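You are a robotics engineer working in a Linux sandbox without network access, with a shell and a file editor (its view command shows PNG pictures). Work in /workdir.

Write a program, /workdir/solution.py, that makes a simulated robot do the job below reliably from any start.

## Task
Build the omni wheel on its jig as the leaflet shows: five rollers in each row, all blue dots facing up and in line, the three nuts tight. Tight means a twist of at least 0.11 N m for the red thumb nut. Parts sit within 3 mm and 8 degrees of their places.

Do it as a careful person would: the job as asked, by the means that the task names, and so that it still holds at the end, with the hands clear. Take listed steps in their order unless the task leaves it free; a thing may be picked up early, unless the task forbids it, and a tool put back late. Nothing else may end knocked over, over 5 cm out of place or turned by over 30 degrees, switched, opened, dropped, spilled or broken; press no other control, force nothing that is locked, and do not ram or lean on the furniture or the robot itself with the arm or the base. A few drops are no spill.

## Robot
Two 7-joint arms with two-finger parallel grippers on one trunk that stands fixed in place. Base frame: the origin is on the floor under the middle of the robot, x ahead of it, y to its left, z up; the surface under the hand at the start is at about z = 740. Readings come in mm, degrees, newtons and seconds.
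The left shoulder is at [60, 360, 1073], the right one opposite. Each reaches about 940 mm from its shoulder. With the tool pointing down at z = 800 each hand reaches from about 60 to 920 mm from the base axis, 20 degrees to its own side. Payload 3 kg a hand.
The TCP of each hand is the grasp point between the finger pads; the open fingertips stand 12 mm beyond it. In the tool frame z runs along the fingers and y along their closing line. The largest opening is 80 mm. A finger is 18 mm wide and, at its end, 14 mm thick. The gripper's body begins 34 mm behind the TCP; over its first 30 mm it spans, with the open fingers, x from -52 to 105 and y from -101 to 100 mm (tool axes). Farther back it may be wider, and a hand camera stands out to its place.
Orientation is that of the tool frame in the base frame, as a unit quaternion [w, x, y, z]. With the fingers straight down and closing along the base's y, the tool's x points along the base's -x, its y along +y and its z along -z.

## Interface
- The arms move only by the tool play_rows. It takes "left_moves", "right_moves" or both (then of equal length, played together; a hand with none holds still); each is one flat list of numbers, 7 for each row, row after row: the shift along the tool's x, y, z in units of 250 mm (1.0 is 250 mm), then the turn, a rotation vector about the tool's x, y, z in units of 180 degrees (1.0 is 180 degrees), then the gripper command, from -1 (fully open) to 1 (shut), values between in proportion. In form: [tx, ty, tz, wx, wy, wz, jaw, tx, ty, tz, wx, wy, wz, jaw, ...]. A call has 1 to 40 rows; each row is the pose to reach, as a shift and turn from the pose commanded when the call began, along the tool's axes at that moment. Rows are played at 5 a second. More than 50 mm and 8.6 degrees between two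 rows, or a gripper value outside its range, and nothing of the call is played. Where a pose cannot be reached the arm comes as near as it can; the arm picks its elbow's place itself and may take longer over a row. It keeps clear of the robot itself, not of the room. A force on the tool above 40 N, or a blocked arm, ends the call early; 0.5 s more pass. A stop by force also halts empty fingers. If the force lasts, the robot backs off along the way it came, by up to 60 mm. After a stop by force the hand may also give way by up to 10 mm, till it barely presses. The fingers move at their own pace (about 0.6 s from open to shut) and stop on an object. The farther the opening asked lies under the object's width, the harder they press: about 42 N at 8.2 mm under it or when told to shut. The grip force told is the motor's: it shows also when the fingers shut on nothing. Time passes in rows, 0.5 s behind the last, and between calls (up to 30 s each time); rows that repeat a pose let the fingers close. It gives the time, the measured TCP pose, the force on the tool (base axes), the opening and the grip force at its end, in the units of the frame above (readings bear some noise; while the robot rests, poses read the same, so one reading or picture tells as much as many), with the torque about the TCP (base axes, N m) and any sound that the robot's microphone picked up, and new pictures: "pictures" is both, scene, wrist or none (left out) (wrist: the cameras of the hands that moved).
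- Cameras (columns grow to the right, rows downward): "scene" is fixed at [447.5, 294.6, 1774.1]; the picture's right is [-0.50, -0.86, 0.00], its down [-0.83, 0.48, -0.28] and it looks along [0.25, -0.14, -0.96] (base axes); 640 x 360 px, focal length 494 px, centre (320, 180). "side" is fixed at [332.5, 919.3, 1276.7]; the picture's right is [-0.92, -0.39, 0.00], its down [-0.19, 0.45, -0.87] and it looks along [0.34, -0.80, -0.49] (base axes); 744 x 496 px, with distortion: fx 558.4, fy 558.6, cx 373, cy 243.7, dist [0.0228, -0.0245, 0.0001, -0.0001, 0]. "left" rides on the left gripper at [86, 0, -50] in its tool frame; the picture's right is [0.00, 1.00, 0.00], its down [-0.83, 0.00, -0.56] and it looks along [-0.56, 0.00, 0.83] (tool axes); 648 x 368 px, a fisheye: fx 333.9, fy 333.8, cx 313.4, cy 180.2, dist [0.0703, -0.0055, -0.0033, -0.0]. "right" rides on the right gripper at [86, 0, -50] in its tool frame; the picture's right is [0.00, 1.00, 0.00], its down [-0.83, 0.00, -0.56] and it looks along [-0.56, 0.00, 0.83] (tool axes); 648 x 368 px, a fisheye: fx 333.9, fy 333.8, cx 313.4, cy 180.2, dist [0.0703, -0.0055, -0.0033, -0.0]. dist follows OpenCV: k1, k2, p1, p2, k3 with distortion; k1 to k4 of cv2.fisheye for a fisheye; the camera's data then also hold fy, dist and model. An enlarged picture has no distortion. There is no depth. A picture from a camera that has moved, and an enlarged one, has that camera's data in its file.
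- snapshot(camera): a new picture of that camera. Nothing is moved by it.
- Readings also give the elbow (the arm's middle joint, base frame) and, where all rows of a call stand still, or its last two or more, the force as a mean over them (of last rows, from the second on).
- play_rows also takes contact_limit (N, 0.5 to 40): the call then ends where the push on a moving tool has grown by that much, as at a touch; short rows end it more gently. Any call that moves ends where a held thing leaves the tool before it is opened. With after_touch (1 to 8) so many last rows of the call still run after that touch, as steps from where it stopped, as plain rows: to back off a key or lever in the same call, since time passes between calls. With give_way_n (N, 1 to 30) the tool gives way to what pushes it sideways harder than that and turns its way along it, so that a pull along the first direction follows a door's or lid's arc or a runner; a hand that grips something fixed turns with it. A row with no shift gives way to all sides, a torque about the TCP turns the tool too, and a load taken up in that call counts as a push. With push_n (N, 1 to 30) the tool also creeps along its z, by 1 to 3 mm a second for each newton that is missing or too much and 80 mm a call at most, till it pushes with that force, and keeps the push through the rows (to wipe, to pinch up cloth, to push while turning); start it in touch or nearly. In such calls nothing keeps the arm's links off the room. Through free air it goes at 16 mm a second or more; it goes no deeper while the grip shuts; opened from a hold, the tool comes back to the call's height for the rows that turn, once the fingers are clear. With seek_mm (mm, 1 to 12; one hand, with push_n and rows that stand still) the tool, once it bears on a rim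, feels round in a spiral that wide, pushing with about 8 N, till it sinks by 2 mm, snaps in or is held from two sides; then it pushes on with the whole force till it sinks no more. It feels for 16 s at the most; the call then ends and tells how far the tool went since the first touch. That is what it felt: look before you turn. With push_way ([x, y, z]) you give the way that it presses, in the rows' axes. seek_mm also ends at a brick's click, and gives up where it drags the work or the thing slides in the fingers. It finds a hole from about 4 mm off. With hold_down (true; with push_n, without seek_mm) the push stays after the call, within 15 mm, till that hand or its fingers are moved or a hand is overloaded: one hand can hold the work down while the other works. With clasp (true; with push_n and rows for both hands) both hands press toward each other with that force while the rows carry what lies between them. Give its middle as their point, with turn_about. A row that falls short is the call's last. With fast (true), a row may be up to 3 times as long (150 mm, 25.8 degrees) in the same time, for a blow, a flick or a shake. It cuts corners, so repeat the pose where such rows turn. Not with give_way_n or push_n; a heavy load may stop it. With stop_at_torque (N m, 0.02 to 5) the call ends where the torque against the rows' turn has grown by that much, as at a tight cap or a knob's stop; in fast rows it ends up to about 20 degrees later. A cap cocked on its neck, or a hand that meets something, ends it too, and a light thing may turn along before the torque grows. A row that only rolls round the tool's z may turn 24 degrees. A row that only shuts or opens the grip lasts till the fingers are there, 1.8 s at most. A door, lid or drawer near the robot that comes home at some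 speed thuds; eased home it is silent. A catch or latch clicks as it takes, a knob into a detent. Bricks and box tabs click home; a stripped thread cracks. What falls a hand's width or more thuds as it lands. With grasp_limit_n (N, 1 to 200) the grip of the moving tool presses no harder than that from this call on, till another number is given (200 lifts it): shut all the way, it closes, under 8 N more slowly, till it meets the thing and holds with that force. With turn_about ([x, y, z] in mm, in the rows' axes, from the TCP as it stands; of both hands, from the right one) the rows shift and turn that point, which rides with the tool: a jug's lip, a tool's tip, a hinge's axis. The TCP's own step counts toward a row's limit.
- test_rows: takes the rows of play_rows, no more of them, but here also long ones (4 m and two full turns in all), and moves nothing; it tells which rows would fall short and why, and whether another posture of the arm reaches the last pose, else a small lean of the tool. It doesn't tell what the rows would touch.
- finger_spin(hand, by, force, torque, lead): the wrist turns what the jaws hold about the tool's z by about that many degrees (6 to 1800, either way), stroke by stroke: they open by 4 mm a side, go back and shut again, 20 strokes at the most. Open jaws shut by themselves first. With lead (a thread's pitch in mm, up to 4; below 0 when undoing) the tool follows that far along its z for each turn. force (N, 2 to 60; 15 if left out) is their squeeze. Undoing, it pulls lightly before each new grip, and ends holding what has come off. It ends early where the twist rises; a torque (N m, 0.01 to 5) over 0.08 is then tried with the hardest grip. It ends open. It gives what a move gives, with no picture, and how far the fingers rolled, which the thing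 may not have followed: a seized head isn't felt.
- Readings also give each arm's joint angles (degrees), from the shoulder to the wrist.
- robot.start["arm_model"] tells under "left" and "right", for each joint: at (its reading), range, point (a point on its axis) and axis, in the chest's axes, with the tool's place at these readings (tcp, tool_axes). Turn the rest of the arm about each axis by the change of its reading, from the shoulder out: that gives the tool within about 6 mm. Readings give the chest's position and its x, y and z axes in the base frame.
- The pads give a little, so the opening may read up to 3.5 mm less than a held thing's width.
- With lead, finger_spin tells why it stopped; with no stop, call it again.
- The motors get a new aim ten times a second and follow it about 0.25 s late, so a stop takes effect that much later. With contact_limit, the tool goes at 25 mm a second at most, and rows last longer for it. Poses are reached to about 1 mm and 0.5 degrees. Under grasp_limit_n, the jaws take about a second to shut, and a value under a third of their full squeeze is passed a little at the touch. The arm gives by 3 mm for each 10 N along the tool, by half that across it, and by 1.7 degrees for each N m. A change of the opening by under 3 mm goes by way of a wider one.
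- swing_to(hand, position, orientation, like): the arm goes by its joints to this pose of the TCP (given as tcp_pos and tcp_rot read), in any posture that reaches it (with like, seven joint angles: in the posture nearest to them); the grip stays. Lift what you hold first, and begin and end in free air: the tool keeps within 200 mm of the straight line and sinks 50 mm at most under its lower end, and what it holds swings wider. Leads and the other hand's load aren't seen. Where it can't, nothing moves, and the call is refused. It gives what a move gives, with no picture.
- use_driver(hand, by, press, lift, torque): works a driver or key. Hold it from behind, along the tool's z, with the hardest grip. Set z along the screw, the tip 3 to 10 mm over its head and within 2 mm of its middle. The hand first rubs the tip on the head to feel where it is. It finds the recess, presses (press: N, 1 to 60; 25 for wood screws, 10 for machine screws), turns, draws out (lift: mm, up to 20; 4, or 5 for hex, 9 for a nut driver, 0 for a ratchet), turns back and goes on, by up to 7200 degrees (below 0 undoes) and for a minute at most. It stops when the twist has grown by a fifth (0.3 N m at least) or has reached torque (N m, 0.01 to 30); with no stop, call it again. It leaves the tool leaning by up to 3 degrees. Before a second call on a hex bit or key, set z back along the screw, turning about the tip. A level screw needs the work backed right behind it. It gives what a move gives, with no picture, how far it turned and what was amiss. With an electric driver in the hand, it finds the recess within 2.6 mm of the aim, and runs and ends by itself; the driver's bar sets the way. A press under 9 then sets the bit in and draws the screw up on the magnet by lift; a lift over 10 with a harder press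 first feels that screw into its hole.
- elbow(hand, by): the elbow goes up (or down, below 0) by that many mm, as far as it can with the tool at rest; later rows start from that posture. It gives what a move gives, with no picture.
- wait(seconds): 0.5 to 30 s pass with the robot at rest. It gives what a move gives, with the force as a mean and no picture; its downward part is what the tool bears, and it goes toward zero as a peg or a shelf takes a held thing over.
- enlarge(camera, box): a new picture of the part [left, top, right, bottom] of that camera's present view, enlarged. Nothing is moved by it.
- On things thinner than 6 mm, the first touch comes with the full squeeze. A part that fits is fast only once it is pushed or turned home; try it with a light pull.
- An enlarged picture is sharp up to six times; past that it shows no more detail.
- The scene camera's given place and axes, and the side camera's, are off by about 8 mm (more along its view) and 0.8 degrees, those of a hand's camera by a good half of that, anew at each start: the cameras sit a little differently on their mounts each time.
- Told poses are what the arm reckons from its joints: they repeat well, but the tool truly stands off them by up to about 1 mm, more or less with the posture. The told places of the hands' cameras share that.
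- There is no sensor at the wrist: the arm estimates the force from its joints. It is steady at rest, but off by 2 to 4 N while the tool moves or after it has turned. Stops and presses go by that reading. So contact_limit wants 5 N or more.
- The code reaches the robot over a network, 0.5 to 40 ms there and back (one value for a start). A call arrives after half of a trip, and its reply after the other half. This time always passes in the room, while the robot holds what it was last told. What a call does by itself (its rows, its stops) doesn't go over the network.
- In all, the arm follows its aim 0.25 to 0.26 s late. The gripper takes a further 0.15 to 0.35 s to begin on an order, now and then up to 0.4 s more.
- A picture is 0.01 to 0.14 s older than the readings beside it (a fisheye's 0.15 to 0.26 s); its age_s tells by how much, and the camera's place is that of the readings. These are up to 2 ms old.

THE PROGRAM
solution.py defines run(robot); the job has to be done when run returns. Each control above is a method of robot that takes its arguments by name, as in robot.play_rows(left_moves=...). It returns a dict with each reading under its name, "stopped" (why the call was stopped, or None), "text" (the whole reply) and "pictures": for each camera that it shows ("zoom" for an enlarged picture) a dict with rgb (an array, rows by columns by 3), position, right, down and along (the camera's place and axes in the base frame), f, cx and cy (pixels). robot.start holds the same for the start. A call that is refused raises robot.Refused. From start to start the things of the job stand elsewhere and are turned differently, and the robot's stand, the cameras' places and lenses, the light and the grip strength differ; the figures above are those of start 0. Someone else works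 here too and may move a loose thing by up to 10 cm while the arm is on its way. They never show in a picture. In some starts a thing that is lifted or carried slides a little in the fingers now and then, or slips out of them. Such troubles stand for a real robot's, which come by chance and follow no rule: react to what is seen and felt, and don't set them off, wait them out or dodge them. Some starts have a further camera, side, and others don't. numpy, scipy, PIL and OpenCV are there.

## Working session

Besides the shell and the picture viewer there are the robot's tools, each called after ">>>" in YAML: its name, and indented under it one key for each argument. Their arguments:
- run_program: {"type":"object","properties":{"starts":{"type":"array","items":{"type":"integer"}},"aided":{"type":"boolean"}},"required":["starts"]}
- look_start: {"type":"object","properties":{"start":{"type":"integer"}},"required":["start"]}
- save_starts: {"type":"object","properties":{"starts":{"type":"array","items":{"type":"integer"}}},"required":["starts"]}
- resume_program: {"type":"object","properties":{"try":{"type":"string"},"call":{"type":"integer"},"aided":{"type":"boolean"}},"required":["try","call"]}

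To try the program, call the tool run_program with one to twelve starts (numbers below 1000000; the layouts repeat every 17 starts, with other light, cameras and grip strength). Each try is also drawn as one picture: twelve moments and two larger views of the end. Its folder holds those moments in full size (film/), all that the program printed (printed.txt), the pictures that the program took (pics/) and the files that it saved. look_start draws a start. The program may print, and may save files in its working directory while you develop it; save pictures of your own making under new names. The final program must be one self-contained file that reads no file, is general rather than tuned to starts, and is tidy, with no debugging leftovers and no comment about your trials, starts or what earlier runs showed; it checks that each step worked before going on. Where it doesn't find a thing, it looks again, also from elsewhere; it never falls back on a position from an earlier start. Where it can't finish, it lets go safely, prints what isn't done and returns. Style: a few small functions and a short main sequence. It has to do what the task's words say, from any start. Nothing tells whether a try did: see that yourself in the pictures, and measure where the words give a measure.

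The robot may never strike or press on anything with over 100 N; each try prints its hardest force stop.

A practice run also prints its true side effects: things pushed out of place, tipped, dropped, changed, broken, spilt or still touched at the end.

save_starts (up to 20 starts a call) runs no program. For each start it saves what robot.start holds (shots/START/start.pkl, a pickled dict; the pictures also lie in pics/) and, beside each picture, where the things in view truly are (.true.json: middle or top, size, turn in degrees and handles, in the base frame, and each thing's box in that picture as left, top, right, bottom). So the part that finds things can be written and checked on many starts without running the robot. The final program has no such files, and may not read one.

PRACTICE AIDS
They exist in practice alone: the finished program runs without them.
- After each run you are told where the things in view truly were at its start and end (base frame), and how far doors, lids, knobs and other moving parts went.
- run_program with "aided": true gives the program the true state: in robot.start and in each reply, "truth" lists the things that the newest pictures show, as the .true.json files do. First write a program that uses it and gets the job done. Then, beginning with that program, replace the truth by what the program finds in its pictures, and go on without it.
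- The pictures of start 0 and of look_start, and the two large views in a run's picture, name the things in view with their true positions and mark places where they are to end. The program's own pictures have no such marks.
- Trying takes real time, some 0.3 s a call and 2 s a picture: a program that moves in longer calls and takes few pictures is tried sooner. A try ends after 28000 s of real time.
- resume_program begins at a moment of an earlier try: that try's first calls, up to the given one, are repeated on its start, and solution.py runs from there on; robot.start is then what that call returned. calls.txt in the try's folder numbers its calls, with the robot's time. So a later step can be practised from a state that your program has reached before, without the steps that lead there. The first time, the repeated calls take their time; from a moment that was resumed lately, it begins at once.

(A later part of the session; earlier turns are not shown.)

View /tmp/marks.png

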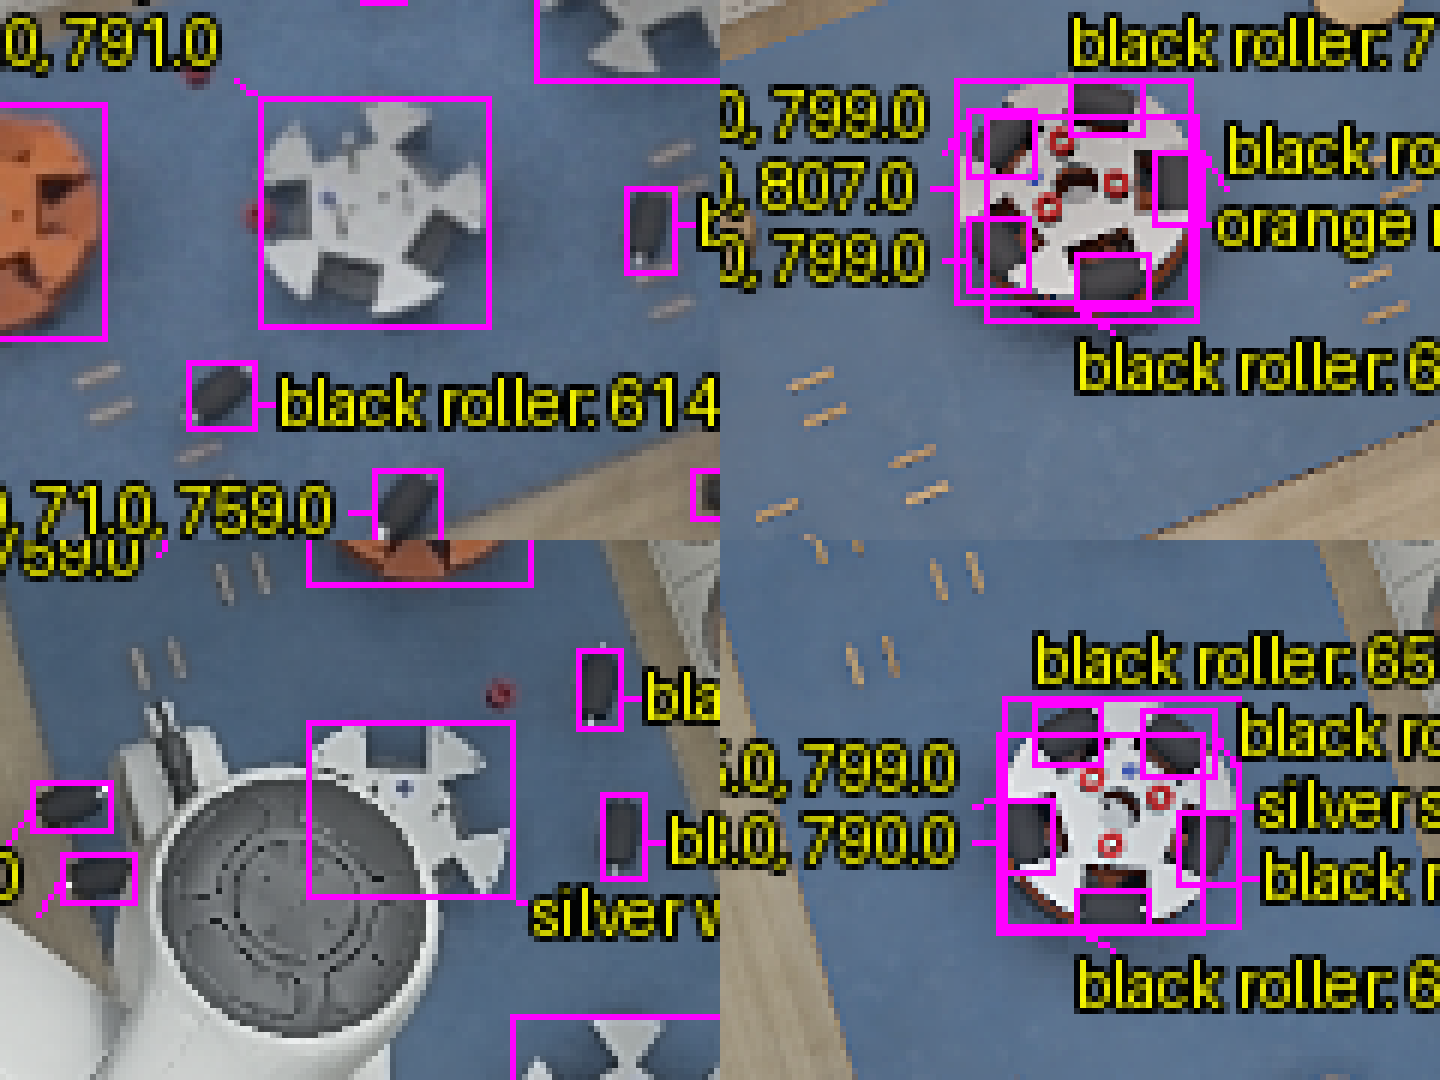

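```bash
cd /workdir; head -c 1500 runs/034_start45/calls.txt; echo; sed -n '440,470p' runs/034_start45/calls.txt | cut -c1-260; cat dev/p2_hand.py
```

```text
1 2.8 s swing_to
2 4.6 s swing_to
3 7.9 s swing_to
4 8.0 s snapshot
5 10.0 s enlarge
6 10.2 s enlarge
7 15.7 s play_rows
8 15.7 s enlarge
9 18.3 s play_rows
10 18.3 s enlarge
11 21.6 s play_rows
12 21.6 s enlarge
13 23.8 s play_rows
14 23.8 s enlarge
15 27.0 s play_rows
16 27.1 s enlarge
17 32.8 s play_rows
18 32.8 s enlarge
19 37.1 s play_rows
20 40.3 s swing_to
21 43.6 s swing_to
22 47.3 s play_rows
23 47.3 s enlarge
24 53.0 s play_rows
25 53.0 s enlarge
26 56.3 s play_rows
27 56.3 s enlarge
28 58.5 s play_rows
29 58.6 s enlarge
30 61.8 s play_rows
31 61.8 s enlarge
32 64.5 s play_rows
33 64.5 s enlarge
34 69.4 s play_rows
35 69.5 s snapshot
36 71.6 s enlarge
37 71.7 s enlarge
38 71.8 s enlarge
39 71.9 s enlarge
40 72.0 s enlarge
41 72.3 s enlarge
42 74.9 s play_rows
43 75.0 s snapshot
44 77.0 s enlarge
45 77.2 s enlarge
46 77.4 s enlarge
47 77.5 s enlarge
48 80.1 s play_rows
49 80.1 s snapshot
50 82.0 s enlarge
51 82.2 s enlarge
52 82.5 s enlarge
53 82.8 s enlarge
54 83.0 s enlarge
55 85.7 s play_rows
56 85.7 s snapshot
57 87.8 s enlarge
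58 87.9 s enlarge
59 90.2 s swing_to
60 93.4 s play_rows
61 93.4 s snapshot
62 95.5 s enlarge
63 95.6 s enlarge
64 98.4 s play_rows
65 98.4 s snapshot
66 100.3 s enlarge
67 100.5 s enlarge
68 100.6 s enlarge
69 100.8 s enlarge
70 110.0 s swing_to
71 114.5 s play_rows
72 114.5 s enlarge
73 118.9 s play_rows
74 121.7 s play_rows
75 122.6 s play_rows
76 123.5 s play_rows
77 125.3 s play_rows
78 126.6 s play_rows
79 130.4 s play_rows
80 132.8 
440 644.4 s play_rows
441 644.5 s enlarge
442 650.3 s play_rows
443 650.3 s enlarge
444 650.4 s enlarge
445 653.6 s play_rows
446 654.6 s play_rows
447 655.5 s play_rows
448 656.4 s play_rows
449 657.4 s play_rows
450 658.3 s play_rows
451 662.0 s play_rows
452 665.6 s play_rows
453 669.3 s play_rows
454 672.6 s play_rows
455 676.5 s play_rows
456 679.6 s play_rows
457 683.4 s play_rows
458 686.9 s play_rows
459 690.7 s play_rows
460 693.6 s play_rows
461 697.9 s play_rows
462 701.2 s play_rows
463 705.0 s play_rows
464 707.7 s play_rows
465 711.4 s play_rows
466 714.8 s play_rows
467 718.5 s play_rows
468 721.7 s play_rows
469 725.4 s play_rows
470 728.7 s play_rows


# ---------------------------------------------------------------- the hands

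REACH = 715                 # from the shoulder to the wrist


class Setback(Exception):
    """A step that didn't work."""


def finger_hulls(opening):
    """Corners of both pads and both shanks, in the tool's frame."""
    pad = np.array(list(product((-9.5, 9.5), (-0.5, 15), (-5.6, 11.8))))
    shank = np.array([(x, y, z) for x in (-10.5, 10.5) for y, z in ((8, -5), (17, -5), (16, -24), (27, -24))])
    return [(piece + [0, opening / 2, 0]) * [1, side, 1] for piece in (pad, shank) for side in (-1, 1)]


FINGER = np.array([(x, y, z) for z, thickness in ((12, 14), (8, 15), (3, 16), (-4, 17), (-14, 22), (-24, 27))
                   for x, y in product(np.linspace(-9.5, 9.5, 5), np.linspace(0, thickness, 4))])
BODY = np.array([*product(range(-22, 23, 11), range(-104, 105, 8), [-33]),
                 *product((-30, 30), (-104, 104), [-105]),
                 *((x, y, z) for y in (-18, -6, 6, 18) for x, z in (
                     (-55, -85), (-55, -43), (-44, -43), (-33, -43), (50, -72), (65, -58), (86, -45), (108, -66)))])


def gripper_points(opening):
    """Points all over the fingers and the underside of the gripper and its camera, in the tool's frame."""
    finger = FINGER + [0, opening / 2, 0]
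    return np.vstack([finger, finger * [1, -1, 1], BODY])


class Hand:
    """One arm with its gripper and its camera."""

    def __init__(self, robot, name):
        self.robot, self.name, self.reading = robot, name, robot.start
        self.side = 1 if name == "left" else -1
        self.shoulder = np.add(robot.start["chest position"], robot.start["arm_model"][name]["point"][0])
        self.home = moved_to(down(), self.shoulder + [290, 60 * self.side, -60])
        self.offset = np.eye(4)     # from the arm's own reckoning to the frame that both arms share
        self.mount = np.eye(4)      # how the camera sits off its told pose
        self.lens = robot.start["pictures"][name]
        self.eye = inv(self.pose()) @ camera_pose(self.lens)
        self.aim, self.opening = self.pose(), self.width()
        self.grip = None
        self.load = None            # the held thing, with its pose in the tool's frame

    def pose(self):
        pose = shift(*self.reading[f"{self.name}_tcp_pos"])
        pose[:3, :3] = Rotation.from_quat(np.roll(self.reading[f"{self.name}_tcp_rot"], -1)).as_matrix()
        return self.offset @ pose

    def width(self):
        return float(np.clip(self.reading[f"{self.name}_gripper_width"], 0, 80))

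    def squeeze(self):
        return self.reading[f"{self.name}_gripper_force"]

    def holds(self):
        return self.load is not None and abs(self.width() - self.grip.width) < 3

    def bearing(self, point):
        return heading(point - self.shoulder)

    def twist(self, pose):
        """How far the wrist is rolled from where the camera faces away from the shoulder."""
        lowest = -45 * self.side - 180
        return (heading(pose[:3, 1]) - 90 - self.bearing(place(pose)) - lowest) % 360 + lowest

    def posture(self, pose):
        """Distance from the shoulder to the wrist, and the angle between the forearm and the tool."""
        x, y, z = (self.shoulder - place(pose)) @ pose[:3, :3]
        across, along = np.hypot(x, y) - 88, -z - 207
        stretch = np.hypot(across, along)
        forearm = np.arccos(min(1, (stretch ** 2 + 393 ** 2 - 327 ** 2) / (2 * 393 * stretch)))
        return stretch, np.degrees(np.arctan2(across, along) - forearm) - 12

    def effort(self, pose):
        """How awkward a pose is for this arm; infinite where it can't take it."""
        lean, twist = angle_between(pose[:3, 2], [0, 0, -1]), self.side * self.twist(pose)
        stretch, bend = self.posture(pose)
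        across = -self.side * pose[1, 3]
        if lean > 42 or stretch > REACH or bend < -18 or across > 230 or not -190 < twist < 100:
            return np.inf
        return lean / 8 + abs(twist) / 100 + stretch / 200 + max(0, stretch - 690, 10 - bend, (across - 120) / 3) / 10

    def within_reach(self, pose, limit=700):
        """The pose, drawn toward the shoulder as far as it needs to be."""
        excess = max(0, self.posture(pose)[0] - limit)
        return shift(*polar(-excess, self.bearing(place(pose)))) @ pose

    def viewpoint(self, point, distance, twist=0, pitch=15):
        """A pose from which the camera looks at the point."""
        attitude = down(self.bearing(point) + twist, pitch)
        return self.within_reach(shift(*point) @ attitude @ shift(*-apply(self.eye, [0, 0, distance])))

    def call(self, control, **arguments):
        try:
            return getattr(self.robot, control)(**arguments)
        except self.robot.Refused as refusal:
            raise Setback(f"{control} was refused: {refusal}") from refusal

    def play(self, poses, **options):
        """Moves through the poses, and tells whether the hand got to the last."""
        for first in range(0, len(poses), 40):
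            batch = poses[first:first + 40]
            rows = [[*to_numbers(inv(self.aim) @ pose) / np.repeat([250, 180], 3), 1 - self.opening / 40]
                    for pose in batch]
            self.reading = self.call("play_rows", **{f"{self.name}_moves": np.ravel(rows).tolist()}, **options)
            self.aim = batch[-1]
            if self.reading["stopped"] or "out of reach" in self.reading["text"]:
                reached = moved_to(self.aim, place(self.pose()))
                self.aim = reached if close(reached, self.pose(), 1, 1) else self.pose()
                return False
        return True

    def swing(self, pose):
        """Rises, and goes to a high pose by the joints, which also brings the arm back into its usual posture."""
        if self.aim[2, 3] < TABLE_Z + 180:
            self.move(self.within_reach(shift(z=TABLE_Z + 185 - self.aim[2, 3]) @ self.aim, REACH), 45)
        own = inv(self.offset) @ pose
        usual = np.array([-self.side * self.bearing(place(pose)), 20, 0, 110, 0, 50, self.side * self.twist(pose)])
        self.reading = self.call("swing_to", hand=self.name, position=place(own).tolist(), like=usual.tolist(),
                                 orientation=np.roll(Rotation.from_matrix(own[:3, :3]).as_quat(), 1).tolist())
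        self.aim = pose

    def move(self, pose, step=30.0, **options):
        return self.play(between(self.aim, pose, step) + [pose], **options)

    def approach(self, pose, limit=9):
        """Moves to the pose, the last bit slowly, unless a touch stops the hand before."""
        way = between(self.aim, pose, 1.2)
        return self.play(way[-5::-4][::-1] + way[-4:] + [pose], contact_limit=limit)

    def set_fingers(self, opening, **options):
        self.opening = opening
        self.play([self.aim] * 3, **options)

    def settle(self, pose, tolerance):
        """Brings the measured pose, and not just the commanded one, to that pose."""
        for _ in range(5):
            if close(self.pose(), pose, tolerance, 2 * tolerance):
                break
            self.move(self.aim @ from_numbers(0.7 * to_numbers(inv(self.pose()) @ pose)))

    def roll(self, opening, advance, angle, **options):
        """Sets the fingers, advances a little and rolls the wrist."""
        self.opening = opening
        turns = [turn(z=part) for part in np.linspace(0, angle, int(abs(angle) / (23.9 if opening else 16)) + 2)]
        self.play([self.aim] + [self.aim @ shift(z=advance) @ turned for turned in turns], **options)

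    def view(self, picture):
        view = View(picture, self.offset @ camera_pose(picture) @ self.mount)
        return view.behind(apply(self.pose(), hull) for hull in finger_hulls(self.width()))

    def look_round(self):
        return self.view(self.call("snapshot", camera=self.name)["pictures"][self.name])

    def look_at(self, point, radius):
        """An enlarged picture of what lies within radius of a point."""
        camera = self.pose() @ self.eye @ self.mount
        pixels = project(self.lens, camera, apply(moved_to(camera, point), ring(ORIGIN, radius, 12)))
        limit = np.array(self.lens["rgb"].shape[1::-1])
        low = np.clip(pixels.min(0), 0, limit - 60)
        box = np.r_[low, np.clip(pixels.max(0), low + 60, limit)].astype(int).tolist()
        return self.view(self.call("enlarge", camera=self.name, box=box)["pictures"]["zoom"])


def find_hub(hands):
    """The hub's rough pose, and the hand that now stands over it."""
    for (x, y), hand in product(((690, 20), (690, 280), (500, 100), (500, 350)), hands):
        point = np.array([x, y * hand.side, TABLE_Z])
        hand.swing(hand.viewpoint(point, 340, -hand.bearing(point)))
        for near in candidates(hand.look_round(), SIDE, TABLE_Z):
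            thing = recognise(hand.look_at(near, 85), SIDE, near, 12)
            if thing and thing.part is HUB:
                return hand, thing.pose
        hand.swing(hand.home)
    raise Setback("the hub isn't to be seen")


def calibrate(hand, hub):
    """Learns from the hub, seen from many sides, how the camera sits; gives the hub's pose as this arm has it."""
    hub = shift(*hub[:2, 3], TABLE_Z + BOARD[2] + JIG) @ turn(z=heading(hub[:3, 0]))
    sights = []
    for twist, pitch, aside in ((-95, 25, 0), (-70, -10, -70), (0, 0, -80), (0, 0, 80), (70, -10, 70), (95, 25, 0)):
        pose = hand.viewpoint(place(hub), 220, -hand.side * twist, pitch) @ shift(y=-hand.side * aside)
        hand.play(between(hand.aim, pose, 45) + [pose] * 4)
        view = hand.look_at(place(hub), 90)
        thing = recognise(view, HUB, place(hub), 25)
        if thing and close(thing.pose, hub, 30, 10):
            sights.append((view, view.camera, find_edges(view, apply(thing.pose, HUB.edges), 3)))
    if len(sights) < 4:
        raise Setback("the hub isn't seen well enough")

    def residuals(numbers):
        errors = [30 * numbers[9:11]]
        for view, told, found in sights:
            view.camera = told @ from_numbers(numbers[:6])
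            errors.append(misfit(view, apply(hub @ from_numbers(numbers[6:]), HUB.edges), found))
        return np.concatenate(errors)

    numbers = least_squares(residuals, np.zeros(12), loss="soft_l1").x
    too_high = inv(hand.eye) @ shift(z=numbers[8]) @ hand.eye     # the joints tell heights better than the views
    hand.mount = too_high @ from_numbers(numbers[:6])
    return hub @ shift(*numbers[6:8]) @ turn(z=numbers[11])
```

```bash
cd /workdir; cat dev/mk.sh; cat dev/dbg.py; cat dev/load.py; cat dev/mkr.py; grep -n "STROKE\|^PITCH\|^LEVER\|^TIGHT" solution.py | head; grep -n "hub\|stroke" runs/032_start40/printed.txt | tail -120 | cut -c1-200
```

```text
#!/bin/sh
cd /workdir/dev; cat p1_vision.py p2_hand.py p3_plan.py p4_task.py "$@" > ../solution.py; python3 -m py_compile ../solution.py; wc -l ../solution.py


# ================= development hooks
import pickle as _pk, time as _tm, functools as _ft
np.set_printoptions(suppress=True,linewidth=200,precision=2)
_S=dict(t=0,n=0,r0=_tm.time())
_print=print
def _log(*a):
    with open('log.txt','a') as f: _print(f"[{_S['t']:.0f}|{_tm.time()-_S['r0']:.0f}]",*a,file=f)
class _Abort(BaseException): pass
def print(*a):
    _print(f"[{_S['t']:.0f}]",*a,flush=True); _log(*a); _S['bad']=_S.get('bad',0)+1
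    if _S["bad"]>globals().get("_BAD",8): raise _Abort()
_run=run
def run(robot):
    try: _run(robot)
    except _Abort: _print('aborted')
def _extra(r): return [l for l in r['text'].split('\n') if l.strip() and not l.startswith(('left_','right_','chest','t:','left joints','right joints','stops so far','truth'))]
def _safe(_f,*a,**k):
    try:
        if _f: _f(*a,**k)
    except _Abort: raise
    except Exception as e: _log('HOOK ERROR',repr(e))
def _wrap(name,after=None,before=None,owner=None):
    f=getattr(owner,name) if owner else globals()[name]
    @_ft.wraps(f)
    def g(*a,**k):
        _safe(before,*a,**k)
        r=f(*a,**k)
        _safe(after,r,*a,**k)
        return r
    if owner: setattr(owner,name,g)
    else: globals()[name]=g
def _P(p): return np.r_[place(p),heading(p[:3,1])-90,angle_between(p[:3,2],[0,0,1])].round(1)
def _aplay(r,h,poses,**k):
    _S['t']=h.reading['t']; e=_extra(h.reading)
    if _S['t']>2200: raise _Abort()
    if not r or e: _log('  play',h.name,r,'miss',to_numbers(inv(poses[-1])@h.pose()),'F',h.reading[h.name+'_force'],'w',h.width(),[x.replace('the force on the tool changed by as much as was asked; the commanded pose now lies on the row','').replace("'s line, as far along as the tool got",'contact')[:160] for x in e])
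_wrap('play',_aplay,owner=Hand)
def _aview(v,h,pic):
    _S['n']+=1; pic['id']=_S['n']
    cv2.imwrite(f"v{_S['n']:03d}.png",pic['rgb'][:,:,::-1])
    _pk.dump(dict(pic={k:x for k,x in pic.items() if k!='rgb'},camera=v.camera,tool=h.pose(),w=h.width(),hand=h.name),open(f"v{_S['n']:03d}.pkl",'wb'))
_wrap('view',_aview,owner=Hand)
def _note(view,**k):
    with open('notes.pkl','ab') as f: _pk.dump(dict(id=view.picture['id'],**k),f)
def _arec(r,view,part,near,radius):
    _note(view,kind='rec',part=part.name,near=near,radius=radius,found=r and (r.part.name,r.pose))
    _log('   rec v%d'%view.picture['id'],part.name,near.round(0),'->',*((r.part.name,_P(r.pose),round(likeness(view,r.part,r.pose),2)) if r else [None]))
_wrap('recognise',_arec)
_wrap('calibrate',lambda r,h,hub:_log('CAL',h.name,to_numbers(h.mount),_P(r)))
def _asurvey(r,b,*a,**k): _log('SURVEY missing',[b.missing(p) for p in (ROLLER,MIDDLE,SIDE,NUT)],'n',len(b.loose))
_wrap('survey',_asurvey)
def _apick(h,b,t,s): _log('PICKED',t.part.name,h.name,'grip',t.part.grips.index(h.grip),'w',h.width(),_P(h.aim),'J',h.reading[h.name+'_joint angles'])
_wrap('pick',_apick,lambda b,t,s:_log('PICK',t.part.name,_P(t.pose)))
_wrap('put_down',lambda r,b,h:_log('PUT',_P(h.aim)))
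_wrap('measure_load',lambda r,h:_log('  load',_last(),to_numbers(h.grip.pose@h.load.pose)))
_wrap('measure_wheel',lambda r,b,v,*a:_log('  wheel',_last(),to_numbers(inv(b.board)@b.hub)[[0,1,2,5]]))
_wrap('line_up',lambda g,b,h,s,t:_log('  lined',to_numbers(inv(b.hub@s.pose@t)@h.pose()@h.load.pose)))
_wrap('fit_part',lambda g,b,h,s,t:_log('FITTED',s.part.name,b.seats.index(s),h.name,'twist',round(h.twist(h.aim)),to_numbers(inv(b.hub@s.pose@t)@h.pose()@h.load.pose),'F',h.reading[h.name+'_force']))
def _alike(r,v,part,pose): _S['like']=(round(float(r),2),v,part,pose)
_wrap('likeness',_alike)
def _last():
    l,v,part,pose=_S['like']; _note(v,kind='fit',part=part.name,found=(part.name,pose)); return 'v%d %.2f'%(v.picture['id'],l)
_wrap('check_seat',lambda e,b,h,s:_log('  SEAT',b.seats.index(s),s.filled,round(s.height,1),_last(),to_numbers(inv(b.hub@s.pose)@_S['like'][3])))
def _aswing(r,h,p):
    t=_S['t']; _S['t']=h.reading['t']; _log('  swing',h.name,'%.1fs'%(_S['t']-t),to_numbers(inv(p)@h.pose()),h.reading[h.name+'_joint angles'],[x[:100] for x in _extra(h.reading)])
_wrap('swing',_aswing,owner=Hand)
_W=[]
_wrap('width',lambda w,h:_W.append(w) if _S.get('tt')!=h.reading['t'] and not _S.update(tt=h.reading['t']) else 0,owner=Hand)
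_wrap('roll',None,lambda h,*a,**k:_S.update(g=h.squeeze(),F=h.reading[h.name+'_force'],e=to_numbers(inv(h.aim)@h.pose())[:3]),owner=Hand)
_wrap('stroke',lambda r,h,sq,n:_log('   stroke',h.name,'%.2f'%r,'g',_S['g'],_W[:-1],'e',_S['e'],'F',_S['F']),lambda *a:_W.clear())
_wrap('rock',None,lambda b,s:_log('ROCK'))
_wrap('screw_down',lambda r,b,s:_log('TIGHT'),lambda b,s:_log('SCREW'))
def _state(b,name):
    _pk.dump(dict(hub=b.hub,board=b.board,posts=b.posts,filled=[s.filled for s in b.seats],loose=[(t.part.name,t.pose) for t in b.loose],t=_S['t'],
      hands={h.name:dict(offset=h.offset,mount=h.mount,eye=h.eye,aim=h.aim,opening=h.opening,shoulder=h.shoulder,lens={k:(x if k!='rgb' else np.zeros((368,648,0))) for k,x in h.lens.items()},load=h.load and (h.load.part.name,h.load.pose,h.load.part.grips.index(h.grip))) for h in b.hands}),open(name+'.state','wb'))
_wrap('do_step',None,lambda b,s:(_state(b,'step%d'%b.seats.index(s[0])),_log('STEP',s[0].part.name)))
for _f in ('p1_vision','p2_hand','p3_plan','p4_task'): exec(compile(open(f'/workdir/dev/{_f}.py').read(),_f,'exec'))
import pickle,json,glob,sys,time,types
np.set_printoptions(suppress=True,linewidth=200,precision=2)
PART={p.name:p for p in (HUB,MIDDLE,SIDE,ROLLER,NUT)}
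def truth(s):
    T={}
    for f in glob.glob(f'/workdir/shots/{s%17}/pics/*.true.json'):
        for t in json.load(open(f))['things']: T[(t['name'],tuple(t['centre']))]=t
    return list(T.values())
def lv(run,i):
    d=pickle.load(open(f'/workdir/runs/{run}/v{i:03d}.pkl','rb')); p=dict(d['pic'],rgb=cv2.imread(f'/workdir/runs/{run}/v{i:03d}.png')[:,:,::-1])
    v=View(p,d['camera']).behind(apply(d['tool'],h) for h in finger_hulls(d['w'])); v.tool=d['tool']; v.w=d['w']; return v
def notes(run):
    out=[]
    with open(f'/workdir/runs/{run}/notes.pkl','rb') as f:
        while True:
            try: out.append(pickle.load(f))
            except EOFError: return out
def draw(v,items,k=1):
    im=cv2.resize(np.ascontiguousarray(v.picture['rgb'][:,:,::-1]),None,fx=k,fy=k,interpolation=cv2.INTER_CUBIC)
    for part,pose in items:
        P=apply(pose,outline(v,part,pose))[:,0]
        for u,s in zip(v.project(P),v.sees(P)):
            if np.all(np.abs(u)<5000): cv2.circle(im,tuple(int(x) for x in np.round(((u+.5)*k-.5)*16)),18,(0,255,0) if s else (255,0,255),-1,cv2.LINE_AA,4)
    return im
def sheet(ims,name='/tmp/a.png',cols=4,size=400):
    T=[]
    for im in ims:
        k=size/max(im.shape[:2]); im=cv2.resize(im,None,fx=k,fy=k,interpolation=cv2.INTER_AREA); t=np.zeros((size,size,3),np.uint8); t[:im.shape[0],:im.shape[1]]=im[:size,:size]; T.append(t)
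    cols=min(cols,len(T)); T+=[T[0]*0]*(-len(T)%cols)
    cv2.imwrite(name,np.vstack([np.hstack(T[i:i+cols]) for i in range(0,len(T),cols)]))
def P5(p): return np.r_[place(p),heading(p[:3,1])-90,angle_between(p[:3,2],[0,0,1])].round(1)
def bench_from(run,name):
    s=pickle.load(open(f'/workdir/runs/{run}/{name}.state','rb')); n=int(run.split('start')[1])%17
    robot=types.SimpleNamespace(start=pickle.load(open(f'/workdir/shots/{n}/start.pkl','rb')))
    hands=[Hand(robot,'right'),Hand(robot,'left')]; steps=wheel_steps()
    for h in hands:
        for k in ('offset','mount','eye','aim','opening','shoulder'): setattr(h,k,s['hands'][h.name][k])
    b=Bench(hands,s['hub'],sum(steps.values(),[])); b.posts=s['posts']; b.loose=[Thing(PART[n],p) for n,p in s['loose']]
    for x,f in zip(b.seats,s['filled']): x.filled=f
    return b,steps
import sys,os
run,step,n,drops=sys.argv[1:5]
open('/tmp/head.py','w').write(f"\n_STATE={open(f'/workdir/runs/{run}/step{step}.state','rb').read()!r}\n_NSTEPS={n}\n_DROPS={drops}\n")
os.system('./mk.sh dbg.py /tmp/head.py resume.py drop.py '+' '.join(sys.argv[5:]))
import pickle
t=pickle.load(open(f'/workdir/runs/{run}/step{step}.state','rb'))['t']
C=[l.split() for l in open(f'/workdir/runs/{run}/calls.txt')]
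i=next(i for i,c in enumerate(C) if abs(float(c[1])-t)<.11 and c[3] in('play_rows','swing_to'))
while C[i+1][3] in ('enlarge','snapshot'): i+=1
print('resume',run,'call',C[i][0])
29:PITCH = 0.8
30:STROKE = 165                # how far the wrist turns a nut with one grip
31:TIGHT = 0.11                # N m
32:LEVER = 0.006               # N m that a nut gets, for each newton of squeeze, when the fingers slide round it
1128:    wanted = hand.bearing(place(pose)) - 45 * hand.side + STROKE / 2 - heading(pose[:3, 0])
1141:               for angle in range(0, STROKE, 8)])
1149:    start, step = hand.aim, STROKE / stages
1181:        for _ in range(round(seat.height / PITCH * 360 / STROKE + 0.8) if seat.height > 1 else 0):
```

```bash
cd /workdir; for s in 40 30; do echo == $s; awk '/STEP/{print} /wheel/{print} /stroke/{print} /SCREW/{print} /FITTED nut/{print} /SEAT 1[234]/{print}' runs/032_start$s/log.txt | sed -E 's/\[[0-9., ]{60,}\]/[..]/' | tail -85 | cut -c1-150; done
```

```text
== 40
[549|966]    stroke right 0.00 g 18.9 [] e [ 0.62 -0.31  0.26] F [-4.9, -8.3, 4.1]
[556|1003]    stroke right 0.00 g 17.8 [] e [ 0.69 -0.52 -0.04] F [-3.8, -4.9, 2.2]
[564|1041]    stroke right 0.00 g 15.9 [] e [ 0.77 -0.31 -0.14] F [-4.6, -5.7, 2.7]
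[570|1076]    stroke right 0.00 g 18.6 [] e [ 0.13 -0.37  0.16] F [-4.7, -4.5, 1.8]
[577|1111]    stroke right 0.00 g 16.2 [] e [ 0.41 -0.66 -0.04] F [-4.4, -4.8, 2.7]
[584|1150]    stroke right 0.00 g 15.9 [] e [-0.51 -0.44  0.06] F [-1.8, -1.3, 1.4]
[591|1185]    stroke right 0.00 g 17.7 [] e [ 0.34 -0.45  0.16] F [-5.5, -4.6, 2.9]
[598|1225]    stroke right 0.00 g 17.2 [] e [ 0.84 -0.1  -0.24] F [-5.7, -5.2, 4.2]
[609|1288]    stroke right 0.00 g 31.8 [13.4, 13.4, 13.4, 13.4, 13.4, 13.4, 12.8, 12.8, 13.4, 13.4] e [-1.   -0.08  0.25] F [2.0, 0.1, 2.2]
[620|1353]    stroke right 0.19 g 32.4 [13.4, 12.8, 13.4, 13.4, 12.8, 13.4, 13.4, 12.8, 13.4, 13.4] e [-0.58 -0.22  0.46] F [-1.5, -2.5, 0.7]
[623|1357]   wheel v112 0.93 [-0.34  0.72 37.75 -2.11]
[623|1359]   SEAT 14 True -0.4 v113 0.92 [ 0.57  0.24 -0.4  -0.29 -0.07 -0.11]
[658|1416]   wheel v117 0.95 [-0.04  0.89 37.84 -2.05]
[658|1418]   SEAT 12 False 6.2 v118 0.00 [ 0.81  0.33  6.24  0.02 -0.02  0.06]
[658|1419]   SEAT 13 False 1.1 v119 0.00 [ 2.24 -0.5   1.13 -0.1  -0.42 -0.04]
[658|1421]   SEAT 14 True -1.8 v120 0.98 [ 0.27  1.38 -1.75  0.51 -0.03 -0.02]
[690|1481]   wheel v125 0.95 [ 0.08  0.82 37.75 -2.04]
[690|1483]   SEAT 12 False 4.0 v126 0.01 [ 1.81  0.05  4.01  0.   -0.01 -0.01]
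[690|1486]   SEAT 13 False 6.6 v127 0.00 [-1.32 -0.7   6.57  0.01  0.03  0.01]
[690|1487]   SEAT 14 True -1.5 v128 0.97 [ 0.25  1.26 -1.52  0.46 -0.08  0.02]
[720|1542]   wheel v133 0.95 [-0.17  0.78 37.65 -2.01]
[720|1544]   SEAT 12 False 4.0 v134 0.02 [ 1.83  0.08  3.99  0.   -0.01 -0.02]
[720|1546]   SEAT 13 False 0.8 v135 0.00 [ 1.99 -0.56  0.81 -0.07 -0.31 -0.03]
[720|1547]   SEAT 14 True -1.6 v136 0.97 [ 0.38  1.46 -1.59  0.48 -0.02 -0.02]
[737|1575]   wheel v140 0.94 [-0.23  1.13 37.6  -2.05]
[744|1612] FITTED nut 13 left twist -9 [ 0.52  0.04  5.04  0.11  0.   -0.08] F [0.6, -0.5, -0.3]
[752|1662]   SEAT 13 True 4.4 v142 0.97 [-0.29  1.19  4.42  0.32 -0.33 -0.04]
[752|1662] SCREW
[758|1670]   wheel v143 0.95 [-0.3   0.97 37.8  -1.85]
[758|1671]   SEAT 13 True 4.3 v144 1.00 [-0.74  0.06  4.32 -0.12  0.3   0.06]
[769|1709]    stroke left 0.00 g 17.3 [] e [-1.29  2.02 -0.06] F [-6.7, -2.8, 0.3]
[775|1747]    stroke left 0.00 g 17.8 [] e [-1.6   2.01  0.04] F [-8.4, -3.4, 1.6]
[782|1785]    stroke left 0.00 g 17.9 [] e [-1.19  1.99 -0.36] F [-8.3, -2.0, 2.1]
[789|1821]    stroke left 0.00 g 15.3 [] e [-0.4   2.18 -0.06] F [-6.6, -4.8, 0.7]
[796|1855]    stroke left 0.00 g 15.6 [] e [-0.02  2.06 -0.36] F [-4.3, -6.2, 2.0]
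[803|1888]    stroke left 0.00 g 17.3 [] e [-1.06  2.06 -0.26] F [-7.5, -4.7, 1.5]
[810|1928]    stroke left 0.00 g 16.9 [] e [-1.63  1.92 -0.26] F [-8.1, -3.9, 2.3]
[816|1967]    stroke left 0.00 g 17.2 [] e [-0.9   1.91 -0.16] F [-6.7, -3.5, 1.3]
[823|2003]    stroke left 0.00 g 16.8 [] e [-1.03  1.84 -0.36] F [-7.7, -3.6, 1.0]
[830|2041]    stroke left 0.00 g 17.8 [] e [-1.24  1.8  -0.66] F [-8.3, -4.0, 2.6]
[838|2080]    stroke left 0.00 g 16.3 [] e [-0.26  1.61 -0.06] F [-3.9, -4.2, 0.1]
[844|2116]    stroke left 0.00 g 18.1 [] e [-1.15  1.77 -0.06] F [-9.0, -4.8, 0.8]
[852|2148]    stroke left 0.00 g 17.4 [] e [ 0.43  1.83 -0.35] F [0.1, -8.3, -0.2]
[864|2215]    stroke left 0.19 g 32.0 [12.8, 12.8, 13.4, 13.4, 12.8, 13.4, 13.4, 12.8, 13.1, 13.4] e [ 0.7   1.33 -0.25] F [-1.6, -6.8, -0.3]
[866|2219]   wheel v145 0.95 [ 0.2   1.18 37.74 -1.97]
[866|2221]   SEAT 13 True -0.2 v146 0.89 [-0.72  0.06 -0.2  -0.17  0.21 -0.08]
[883|2247]   wheel v149 0.95 [ 0.24  1.44 37.92 -1.94]
[888|2268] FITTED nut 12 left twist 38 [-0.67 -0.27  5.21 -0.    0.54 -0.01] F [-0.4, -0.4, 4.9]
[897|2312]   SEAT 12 True 3.5 v151 0.97 [ 0.17 -0.57  3.49 -0.24  0.35 -0.29]
[897|2312] SCREW
[902|2319]   wheel v152 0.96 [ 0.41  1.58 37.82 -1.43]
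[902|2321]   SEAT 12 True 4.3 v153 1.00 [ 0.48 -0.31  4.3  -0.39 -0.49 -0.2 ]
[918|2365]    stroke left 0.00 g 19.1 [] e [-2.28  0.26  0.05] F [-6.7, -4.7, 3.3]
[925|2396]    stroke left 0.00 g 16.4 [] e [-2.51  0.25 -0.05] F [-11.2, -3.3, 3.6]
[932|2426]    stroke left 0.00 g 15.8 [] e [-2.15  0.22  0.05] F [-8.5, -5.0, 3.3]
[939|2456]    stroke left 0.00 g 16.2 [] e [-2.41  0.07 -0.15] F [-8.6, -3.4, 2.1]
[946|2486]    stroke left 0.00 g 15.9 [] e [-2.71 -0.21 -0.15] F [-10.7, -3.4, 5.8]
[954|2519]    stroke left 0.00 g 16.1 [] e [-2.63  0.06 -0.45] F [-11.1, -2.7, 5.1]
[961|2550]    stroke left 0.00 g 16.1 [] e [-2.22 -0.05 -0.06] F [-10.1, -3.5, 2.4]
[968|2583]    stroke left 0.00 g 16.3 [] e [-1.68 -0.2  -0.06] F [-10.0, -3.7, 3.1]
[974|2613]    stroke left 0.00 g 16.9 [] e [-1.95 -0.12  0.04] F [-8.0, -2.8, 3.2]
[982|2642]    stroke left 0.00 g 15.7 [] e [-2.22 -0.05 -0.36] F [-8.8, -4.6, 3.1]
[989|2668]    stroke left 0.00 g 16.8 [] e [-2.22 -0.05 -0.46] F [-8.5, -3.5, 5.3]
[995|2691]    stroke left 0.00 g 16.7 [] e [ 0.34  0.5  -0.07] F [-3.1, -3.8, 2.0]
[1002|2708]    stroke left 0.00 g 16.6 [] e [ 0.57  0.51 -0.17] F [-2.1, -5.2, 1.7]
[1013|2755]    stroke left 0.19 g 31.7 [13.4, 13.4, 12.8, 13.1, 13.4, 12.8, 13.1, 13.4, 13.1, 12.8] e [-0.05  0.39 -0.06] F [-4.4, -3.0, 1.1]
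[1016|2758]   wheel v154 0.97 [ 0.36  2.01 37.71 -2.05]
[1016|2760]   SEAT 12 True -0.2 v155 0.93 [ 0.43 -0.3  -0.15 -0.32 -0.37  0.01]
[1016|2760] SCREW
[1019|2764]   wheel v156 0.98 [ 0.49  2.17 37.86 -2.04]
[1019|2765]   SEAT 13 True -0.3 v157 0.90 [-0.87  0.02 -0.27 -0.05  0.29  0.26]
[1038|2822]    stroke left 0.19 g 31.7 [13.4, 12.8, 12.8, 13.4, 13.1, 13.1, 13.4, 13.1, 13.1, 13.4] e [ 0.28  1.89 -0.29] F [-2.8, -5.5, 1.8]
[1041|2827]   wheel v158 0.98 [ 0.67  2.1  37.92 -2.02]
[1041|2828]   SEAT 13 True 0.1 v159 0.92 [-0.33  0.07  0.05  0.1   0.29 -0.02]
[1041|2828] SCREW
[1044|2832]   wheel v160 0.98 [ 0.39  2.1  37.85 -2.01]
[1044|2834]   SEAT 14 True -0.7 v161 0.93 [-0.47  0.82 -0.7   0.16  0.13 -0.06]
[1063|2896]    stroke left 0.19 g 32.3 [13.4, 12.8, 12.8, 13.4, 13.1, 12.8, 13.4, 13.4, 12.8, 13.4] e [-0.12  0.5  -0.1 ] F [-3.0, -3.7, 1.2]
[1066|2901]   wheel v162 0.97 [ 0.4   2.31 37.88 -2.07]
[1066|2902]   SEAT 14 True -0.3 v163 0.93 [-0.03  0.67 -0.33  0.17  0.23 -0.44]
[1069|2906]   wheel v164 0.99 [ 0.88  2.27 37.66 -2.04]
[1069|2907]   SEAT 12 True -0.9 v165 0.99 [ 0.79 -0.53 -0.87 -0.16 -0.35  0.27]
[1069|2909]   SEAT 13 True -1.9 v166 0.94 [-1.07 -0.52 -1.94 -0.34  0.48  0.17]
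[1069|2910]   SEAT 14 True -1.7 v167 0.98 [ 0.4   1.4  -1.74  0.53  0.01 -0.24]
[1069|2910] The wheel is built.
== 30
[520|773]   SEAT 13 False -0.1 v112 0.00 [-0.07  0.35 -0.05 -0.   -0.   -0.01]
[520|774]   SEAT 14 False 6.5 v113 0.02 [1.57 0.91 6.5  0.01 0.02 0.  ]
[542|809]   wheel v117 0.94 [-0.92  1.07 37.32 -0.09]
[553|844] FITTED nut 14 right twist 186 [ 0.08  0.2   5.07 -0.    0.37 -0.03] F [-0.5, -0.7, -0.3]
[561|885]   SEAT 14 True 3.8 v119 0.99 [ 0.35  2.03  3.85 -0.18  0.38  0.06]
[561|885] SCREW
[567|892]   wheel v120 0.94 [-1.09  1.1  37.4  -0.45]
[567|893]   SEAT 14 True 4.3 v121 0.98 [ 0.35  0.13  4.34 -0.1  -0.29 -0.13]
[581|926]    stroke right 0.00 g 14.4 [] e [-1.18 -0.88 -0.11] F [7.9, -1.9, -5.4]
[587|958]    stroke right 0.00 g 15.0 [] e [-1.25 -0.81  0.09] F [7.2, -2.8, -4.9]
[594|991]    stroke right 0.00 g 15.3 [] e [-1.82 -0.66 -0.71] F [7.8, -0.9, -2.8]
[600|1024]    stroke right 0.00 g 15.3 [] e [-1.32 -0.88 -0.31] F [7.9, -3.2, -2.8]
[608|1057]    stroke right 0.00 g 15.9 [] e [-1.46 -0.74 -0.31] F [8.4, -1.9, -5.0]
[614|1088]    stroke right 0.00 g 14.2 [] e [-1.04 -0.74 -0.21] F [6.4, -3.5, -4.4]
[621|1123]    stroke right 0.00 g 14.4 [] e [-1.11 -0.81  0.09] F [7.9, -3.6, -3.7]
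[627|1159]    stroke right 0.00 g 15.1 [] e [-0.83 -0.81  0.19] F [6.7, -1.2, -4.4]
[634|1193]    stroke right 0.00 g 14.8 [] e [-1.46 -0.88 -0.01] F [6.6, -3.2, -5.8]
[641|1228]    stroke right 0.00 g 16.1 [] e [-1.11 -0.67 -0.11] F [7.0, -3.7, -3.9]
[648|1266]    stroke right 0.00 g 15.5 [] e [-0.9  -0.88 -0.11] F [7.5, -4.7, -3.9]
[655|1303]    stroke right 0.00 g 14.4 [] e [-1.25 -0.95  0.29] F [5.9, -3.0, -6.2]
[662|1338]    stroke right 0.00 g 14.6 [] e [-1.53 -0.52 -0.01] F [8.1, 0.1, -3.0]
[674|1405]    stroke right 0.16 g 25.9 [12.8, 13.6, 13.6, 13.0, 13.3, 13.6, 13.0, 13.3, 13.6, 13.3] e [-1.6  -0.45  0.09] F [7.6, -0.7, -4.5]
[676|1410]   wheel v122 0.95 [-1.42  0.96 37.23 -1.92]
[676|1412]   SEAT 14 True -0.3 v123 0.88 [ 0.45  0.44 -0.31 -0.37 -0.18  0.01]
[694|1443]   wheel v126 0.87 [ 0.03  0.69 37.42 -1.95]
[702|1483] FITTED nut 13 right twist 121 [-0.16 -0.55  4.92  0.01  0.12 -0.34] F [0.8, 0.0, -0.3]
[710|1532]   SEAT 13 True 3.7 v128 0.99 [-1.57  0.21  3.73 -0.2   0.26 -0.22]
[710|1532] SCREW
[716|1540]   wheel v129 0.89 [-0.1   1.47 37.55 -1.94]
[716|1542]   SEAT 13 True 3.7 v130 0.98 [ 0.18  0.16  3.66  0.23 -0.36 -0.24]
[727|1580]    stroke right 0.00 g 15.0 [] e [-0.95 -0.56  0.05] F [8.2, -5.7, -6.8]
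[734|1615]    stroke right 0.00 g 13.8 [] e [-0.   -0.53  0.05] F [6.7, -6.1, -6.5]
[741|1652]    stroke right 0.00 g 13.7 [] e [-0.17 -0.38 -0.15] F [8.4, -5.4, -6.5]
[748|1689]    stroke right 0.00 g 15.6 [] e [-0.39 -0.42  0.15] F [7.6, -4.7, -6.6]
[754|1723]    stroke right 0.00 g 14.5 [] e [-0.26 -0.35 -0.05] F [8.4, -6.4, -6.4]
[760|1759]    stroke right 0.00 g 15.8 [] e [-0.88 -0.69  0.05] F [8.8, -4.8, -6.2]
[768|1802]    stroke right 0.00 g 14.7 [] e [-0.61 -0.45 -0.35] F [5.2, -6.5, -5.8]
[775|1843]    stroke right 0.00 g 15.4 [] e [-0.86 -0.27 -0.05] F [6.6, -4.6, -4.4]
[782|1882]    stroke right 0.00 g 14.3 [] e [-0.83 -0.49 -0.25] F [7.9, -6.8, -5.1]
[789|1917]    stroke right 0.00 g 15.2 [] e [-0.41 -0.51 -0.05] F [8.4, -4.1, -7.6]
[796|1958]    stroke right 0.00 g 14.7 [] e [-0.7  -0.43  0.25] F [8.8, -5.2, -7.4]
[807|2034]    stroke right 0.00 g 25.4 [13.6, 13.6, 13.6, 13.6, 13.6, 13.6, 13.6, 13.6, 13.6, 13.6] e [-0.96 -0.24 -0.05] F [9.4, -6.0, -8.2]
[819|2103]    stroke right 0.00 g 25.8 [12.8, 12.8, 12.8, 12.8, 12.8, 12.8, 12.8, 13.3, 13.6, 13.0] e [-0.55 -0.26 -0.15] F [9.6, -4.2, -8.2]
[831|2169]    stroke right 0.15 g 25.5 [13.3, 13.0, 13.6, 13.3, 13.0, 13.6, 13.3, 13.0, 13.6, 13.3] e [-0.62 -0.14 -0.25] F [7.6, -4.8, -7.9]
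[834|2173]   wheel v131 0.89 [ 0.09  1.78 37.44 -2.05]
[834|2175]   SEAT 13 True -1.4 v132 0.89 [ 0.73  0.6  -1.41  0.04 -0.15 -0.08]
[878|2241]   wheel v137 0.88 [ 0.06  1.76 37.71 -2.1 ]
[885|2271] FITTED nut 12 right twist 128 [-0.53  0.    4.69 -0.06 -0.41  0.  ] F [-2.2, -1.3, 5.7]
[894|2328]   SEAT 12 True 3.5 v139 0.99 [ 1.11 -2.03  3.48  0.04 -0.28 -0.07]
[894|2328] SCREW
[900|2335]   wheel v140 0.88 [ 0.31  1.67 37.64 -1.37]
[900|2337]   SEAT 12 True 3.8 v141 0.96 [-0.12 -0.04  3.85  0.06  0.37 -0.28]
[913|2385]    stroke right 0.00 g 13.4 [] e [ 0.56 -0.3  -0.25] F [7.7, -4.3, -7.0]
[919|2422]    stroke right 0.00 g 15.0 [] e [ 0.54 -0.4  -0.35] F [8.6, -3.2, -7.4]
[926|2461]    stroke right 0.00 g 15.6 [] e [ 1.01 -0.09 -0.85] F [6.6, -3.5, -4.3]
[933|2498]    stroke right 0.00 g 16.6 [] e [ 0.4  -0.07  0.05] F [8.3, -2.9, -7.2]
[939|2532]    stroke right 0.00 g 15.1 [] e [ 0.19 -0.12 -0.25] F [10.7, -3.0, -6.3]
[946|2573]    stroke right 0.00 g 14.4 [] e [ 0.4  -0.07 -0.35] F [7.4, -2.9, -6.7]
[952|2612]    stroke right 0.00 g 14.9 [] e [ 0.13  0.09 -0.35] F [10.8, -2.2, -5.4]
[959|2647]    stroke right 0.00 g 13.6 [] e [ 0.35  0.15 -0.25] F [8.1, -4.4, -5.8]
[965|2678]    stroke right 0.00 g 15.1 [] e [ 0.19 -0.12 -0.15] F [8.4, -3.3, -7.8]
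[972|2713]    stroke right 0.00 g 15.3 [] e [-0.13 -0.16 -0.15] F [9.8, -2.8, -5.8]
[979|2747]    stroke right 0.00 g 14.3 [] e [ 0.42  0.03 -0.65] F [10.2, -2.4, -4.8]
[990|2819]    stroke right 0.00 g 25.8 [13.6, 13.6, 13.6, 13.6, 13.0, 12.8, 12.8, 12.8, 12.8, 12.8] e [-0.18  0.06 -0.65] F [11.0, -2.3, -3.8]
[1002|2887]    stroke right 0.00 g 26.2 [13.6, 13.3, 13.3, 13.3, 13.3, 13.3, 13.6, 13.3, 12.8, 13.0] e [-0.86 -0.73 -0.35] F [11.6, -5.8, -6.4]
[1015|2941]    stroke right 0.16 g 25.9 [13.0, 13.6, 13.3, 13.0, 13.6, 13.3, 13.0, 13.6, 13.3, 13.0] e [-0.13 -0.67 -0.15] F [10.9, -5.6, -7.0]
[1018|2946]   wheel v142 0.89 [ 0.12  1.91 37.49 -1.99]
[1018|2948]   SEAT 12 True -0.3 v143 0.83 [ 0.19 -0.28 -0.26  0.14  0.28 -0.09]
[1018|2948] SCREW
[1019|2951]   wheel v144 0.89 [ 0.09  1.79 37.51 -2.  ]
[1019|2952]   SEAT 13 True -1.2 v145 0.87 [ 0.59  0.45 -1.17  0.1  -0.12 -0.14]
[1034|3020]    stroke right 0.16 g 26.0 [13.3, 13.0, 13.6, 13.6, 13.0, 13.6, 13.6, 13.0, 13.6, 13.6] e [-0.73 -0.16 -0.28] F [10.5, -4.2, -6.0]
[1037|3024]   wheel v146 0.90 [ 0.21  2.23 37.44 -2.  ]
[1037|3025]   SEAT 13 True -0.8 v147 0.89 [ 0.17  0.29 -0.84  0.11 -0.23  0.1 ]
[1037|3025] SCREW
[1041|3030]   wheel v148 0.98 [-0.89  1.87 37.34 -2.02]
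[1041|3031]   SEAT 14 True -0.3 v149 0.88 [ 0.58  0.27 -0.34 -0.07 -0.27  0.23]
[1060|3091]    stroke right 0.15 g 25.8 [13.0, 13.0, 13.6, 13.6, 13.0, 13.6, 13.6, 13.0, 13.6, 13.6] e [-0.01 -0.92 -0.48] F [8.4, -4.0, -3.1]
[1063|3095]   wheel v150 0.99 [-1.17  1.99 37.11 -1.96]
[1063|3096]   SEAT 14 True -0.3 v151 0.89 [ 0.45  0.28 -0.32 -0.25 -0.19  0.16]
[1069|3103]   wheel v152 0.92 [ 0.09  1.26 37.77 -2.09]
[1069|3104]   SEAT 12 True -1.2 v153 0.92 [ 0.87 -0.26 -1.2   0.15 -0.41  0.11]
[1069|3105]   SEAT 13 True -1.6 v154 0.92 [-0.34 -0.71 -1.59 -0.44  0.19  0.05]
[1069|3106]   SEAT 14 True -2.1 v155 0.94 [-0.19  1.1  -2.07  0.21  0.8   0.08]
[1069|3106] The wheel is built.
```

```bash
cd /workdir; md5sum solution.py runs/034_start*/solution.py | awk '{print $1}' | sort | uniq -c; grep -nE "open\(|pickle|truth|imwrite|imread" solution.py; cat runs/034_start*/printed.txt | sed -E 's/the (left|right) hand didn.t arrive: stopped in row [0-9]+ \((left|right) hand\): //' | sort | uniq -c
```

```text
     13 5969591227a05c4e1663d8dc20786f7d
     12 The wheel is built.
      1 Trying again: the fingers missed the roller.
      8 Trying again: the held thing left the tool; the commanded pose is now the measured one.
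      2 Trying again: the nut doesn't take the thread from this end.
      3 Trying again: the nut is no longer there.
      1 Trying again: the roller doesn't sit right.
      6 Trying again: the roller is no longer there.
      1 Trying again: the side plate didn't come up.
```

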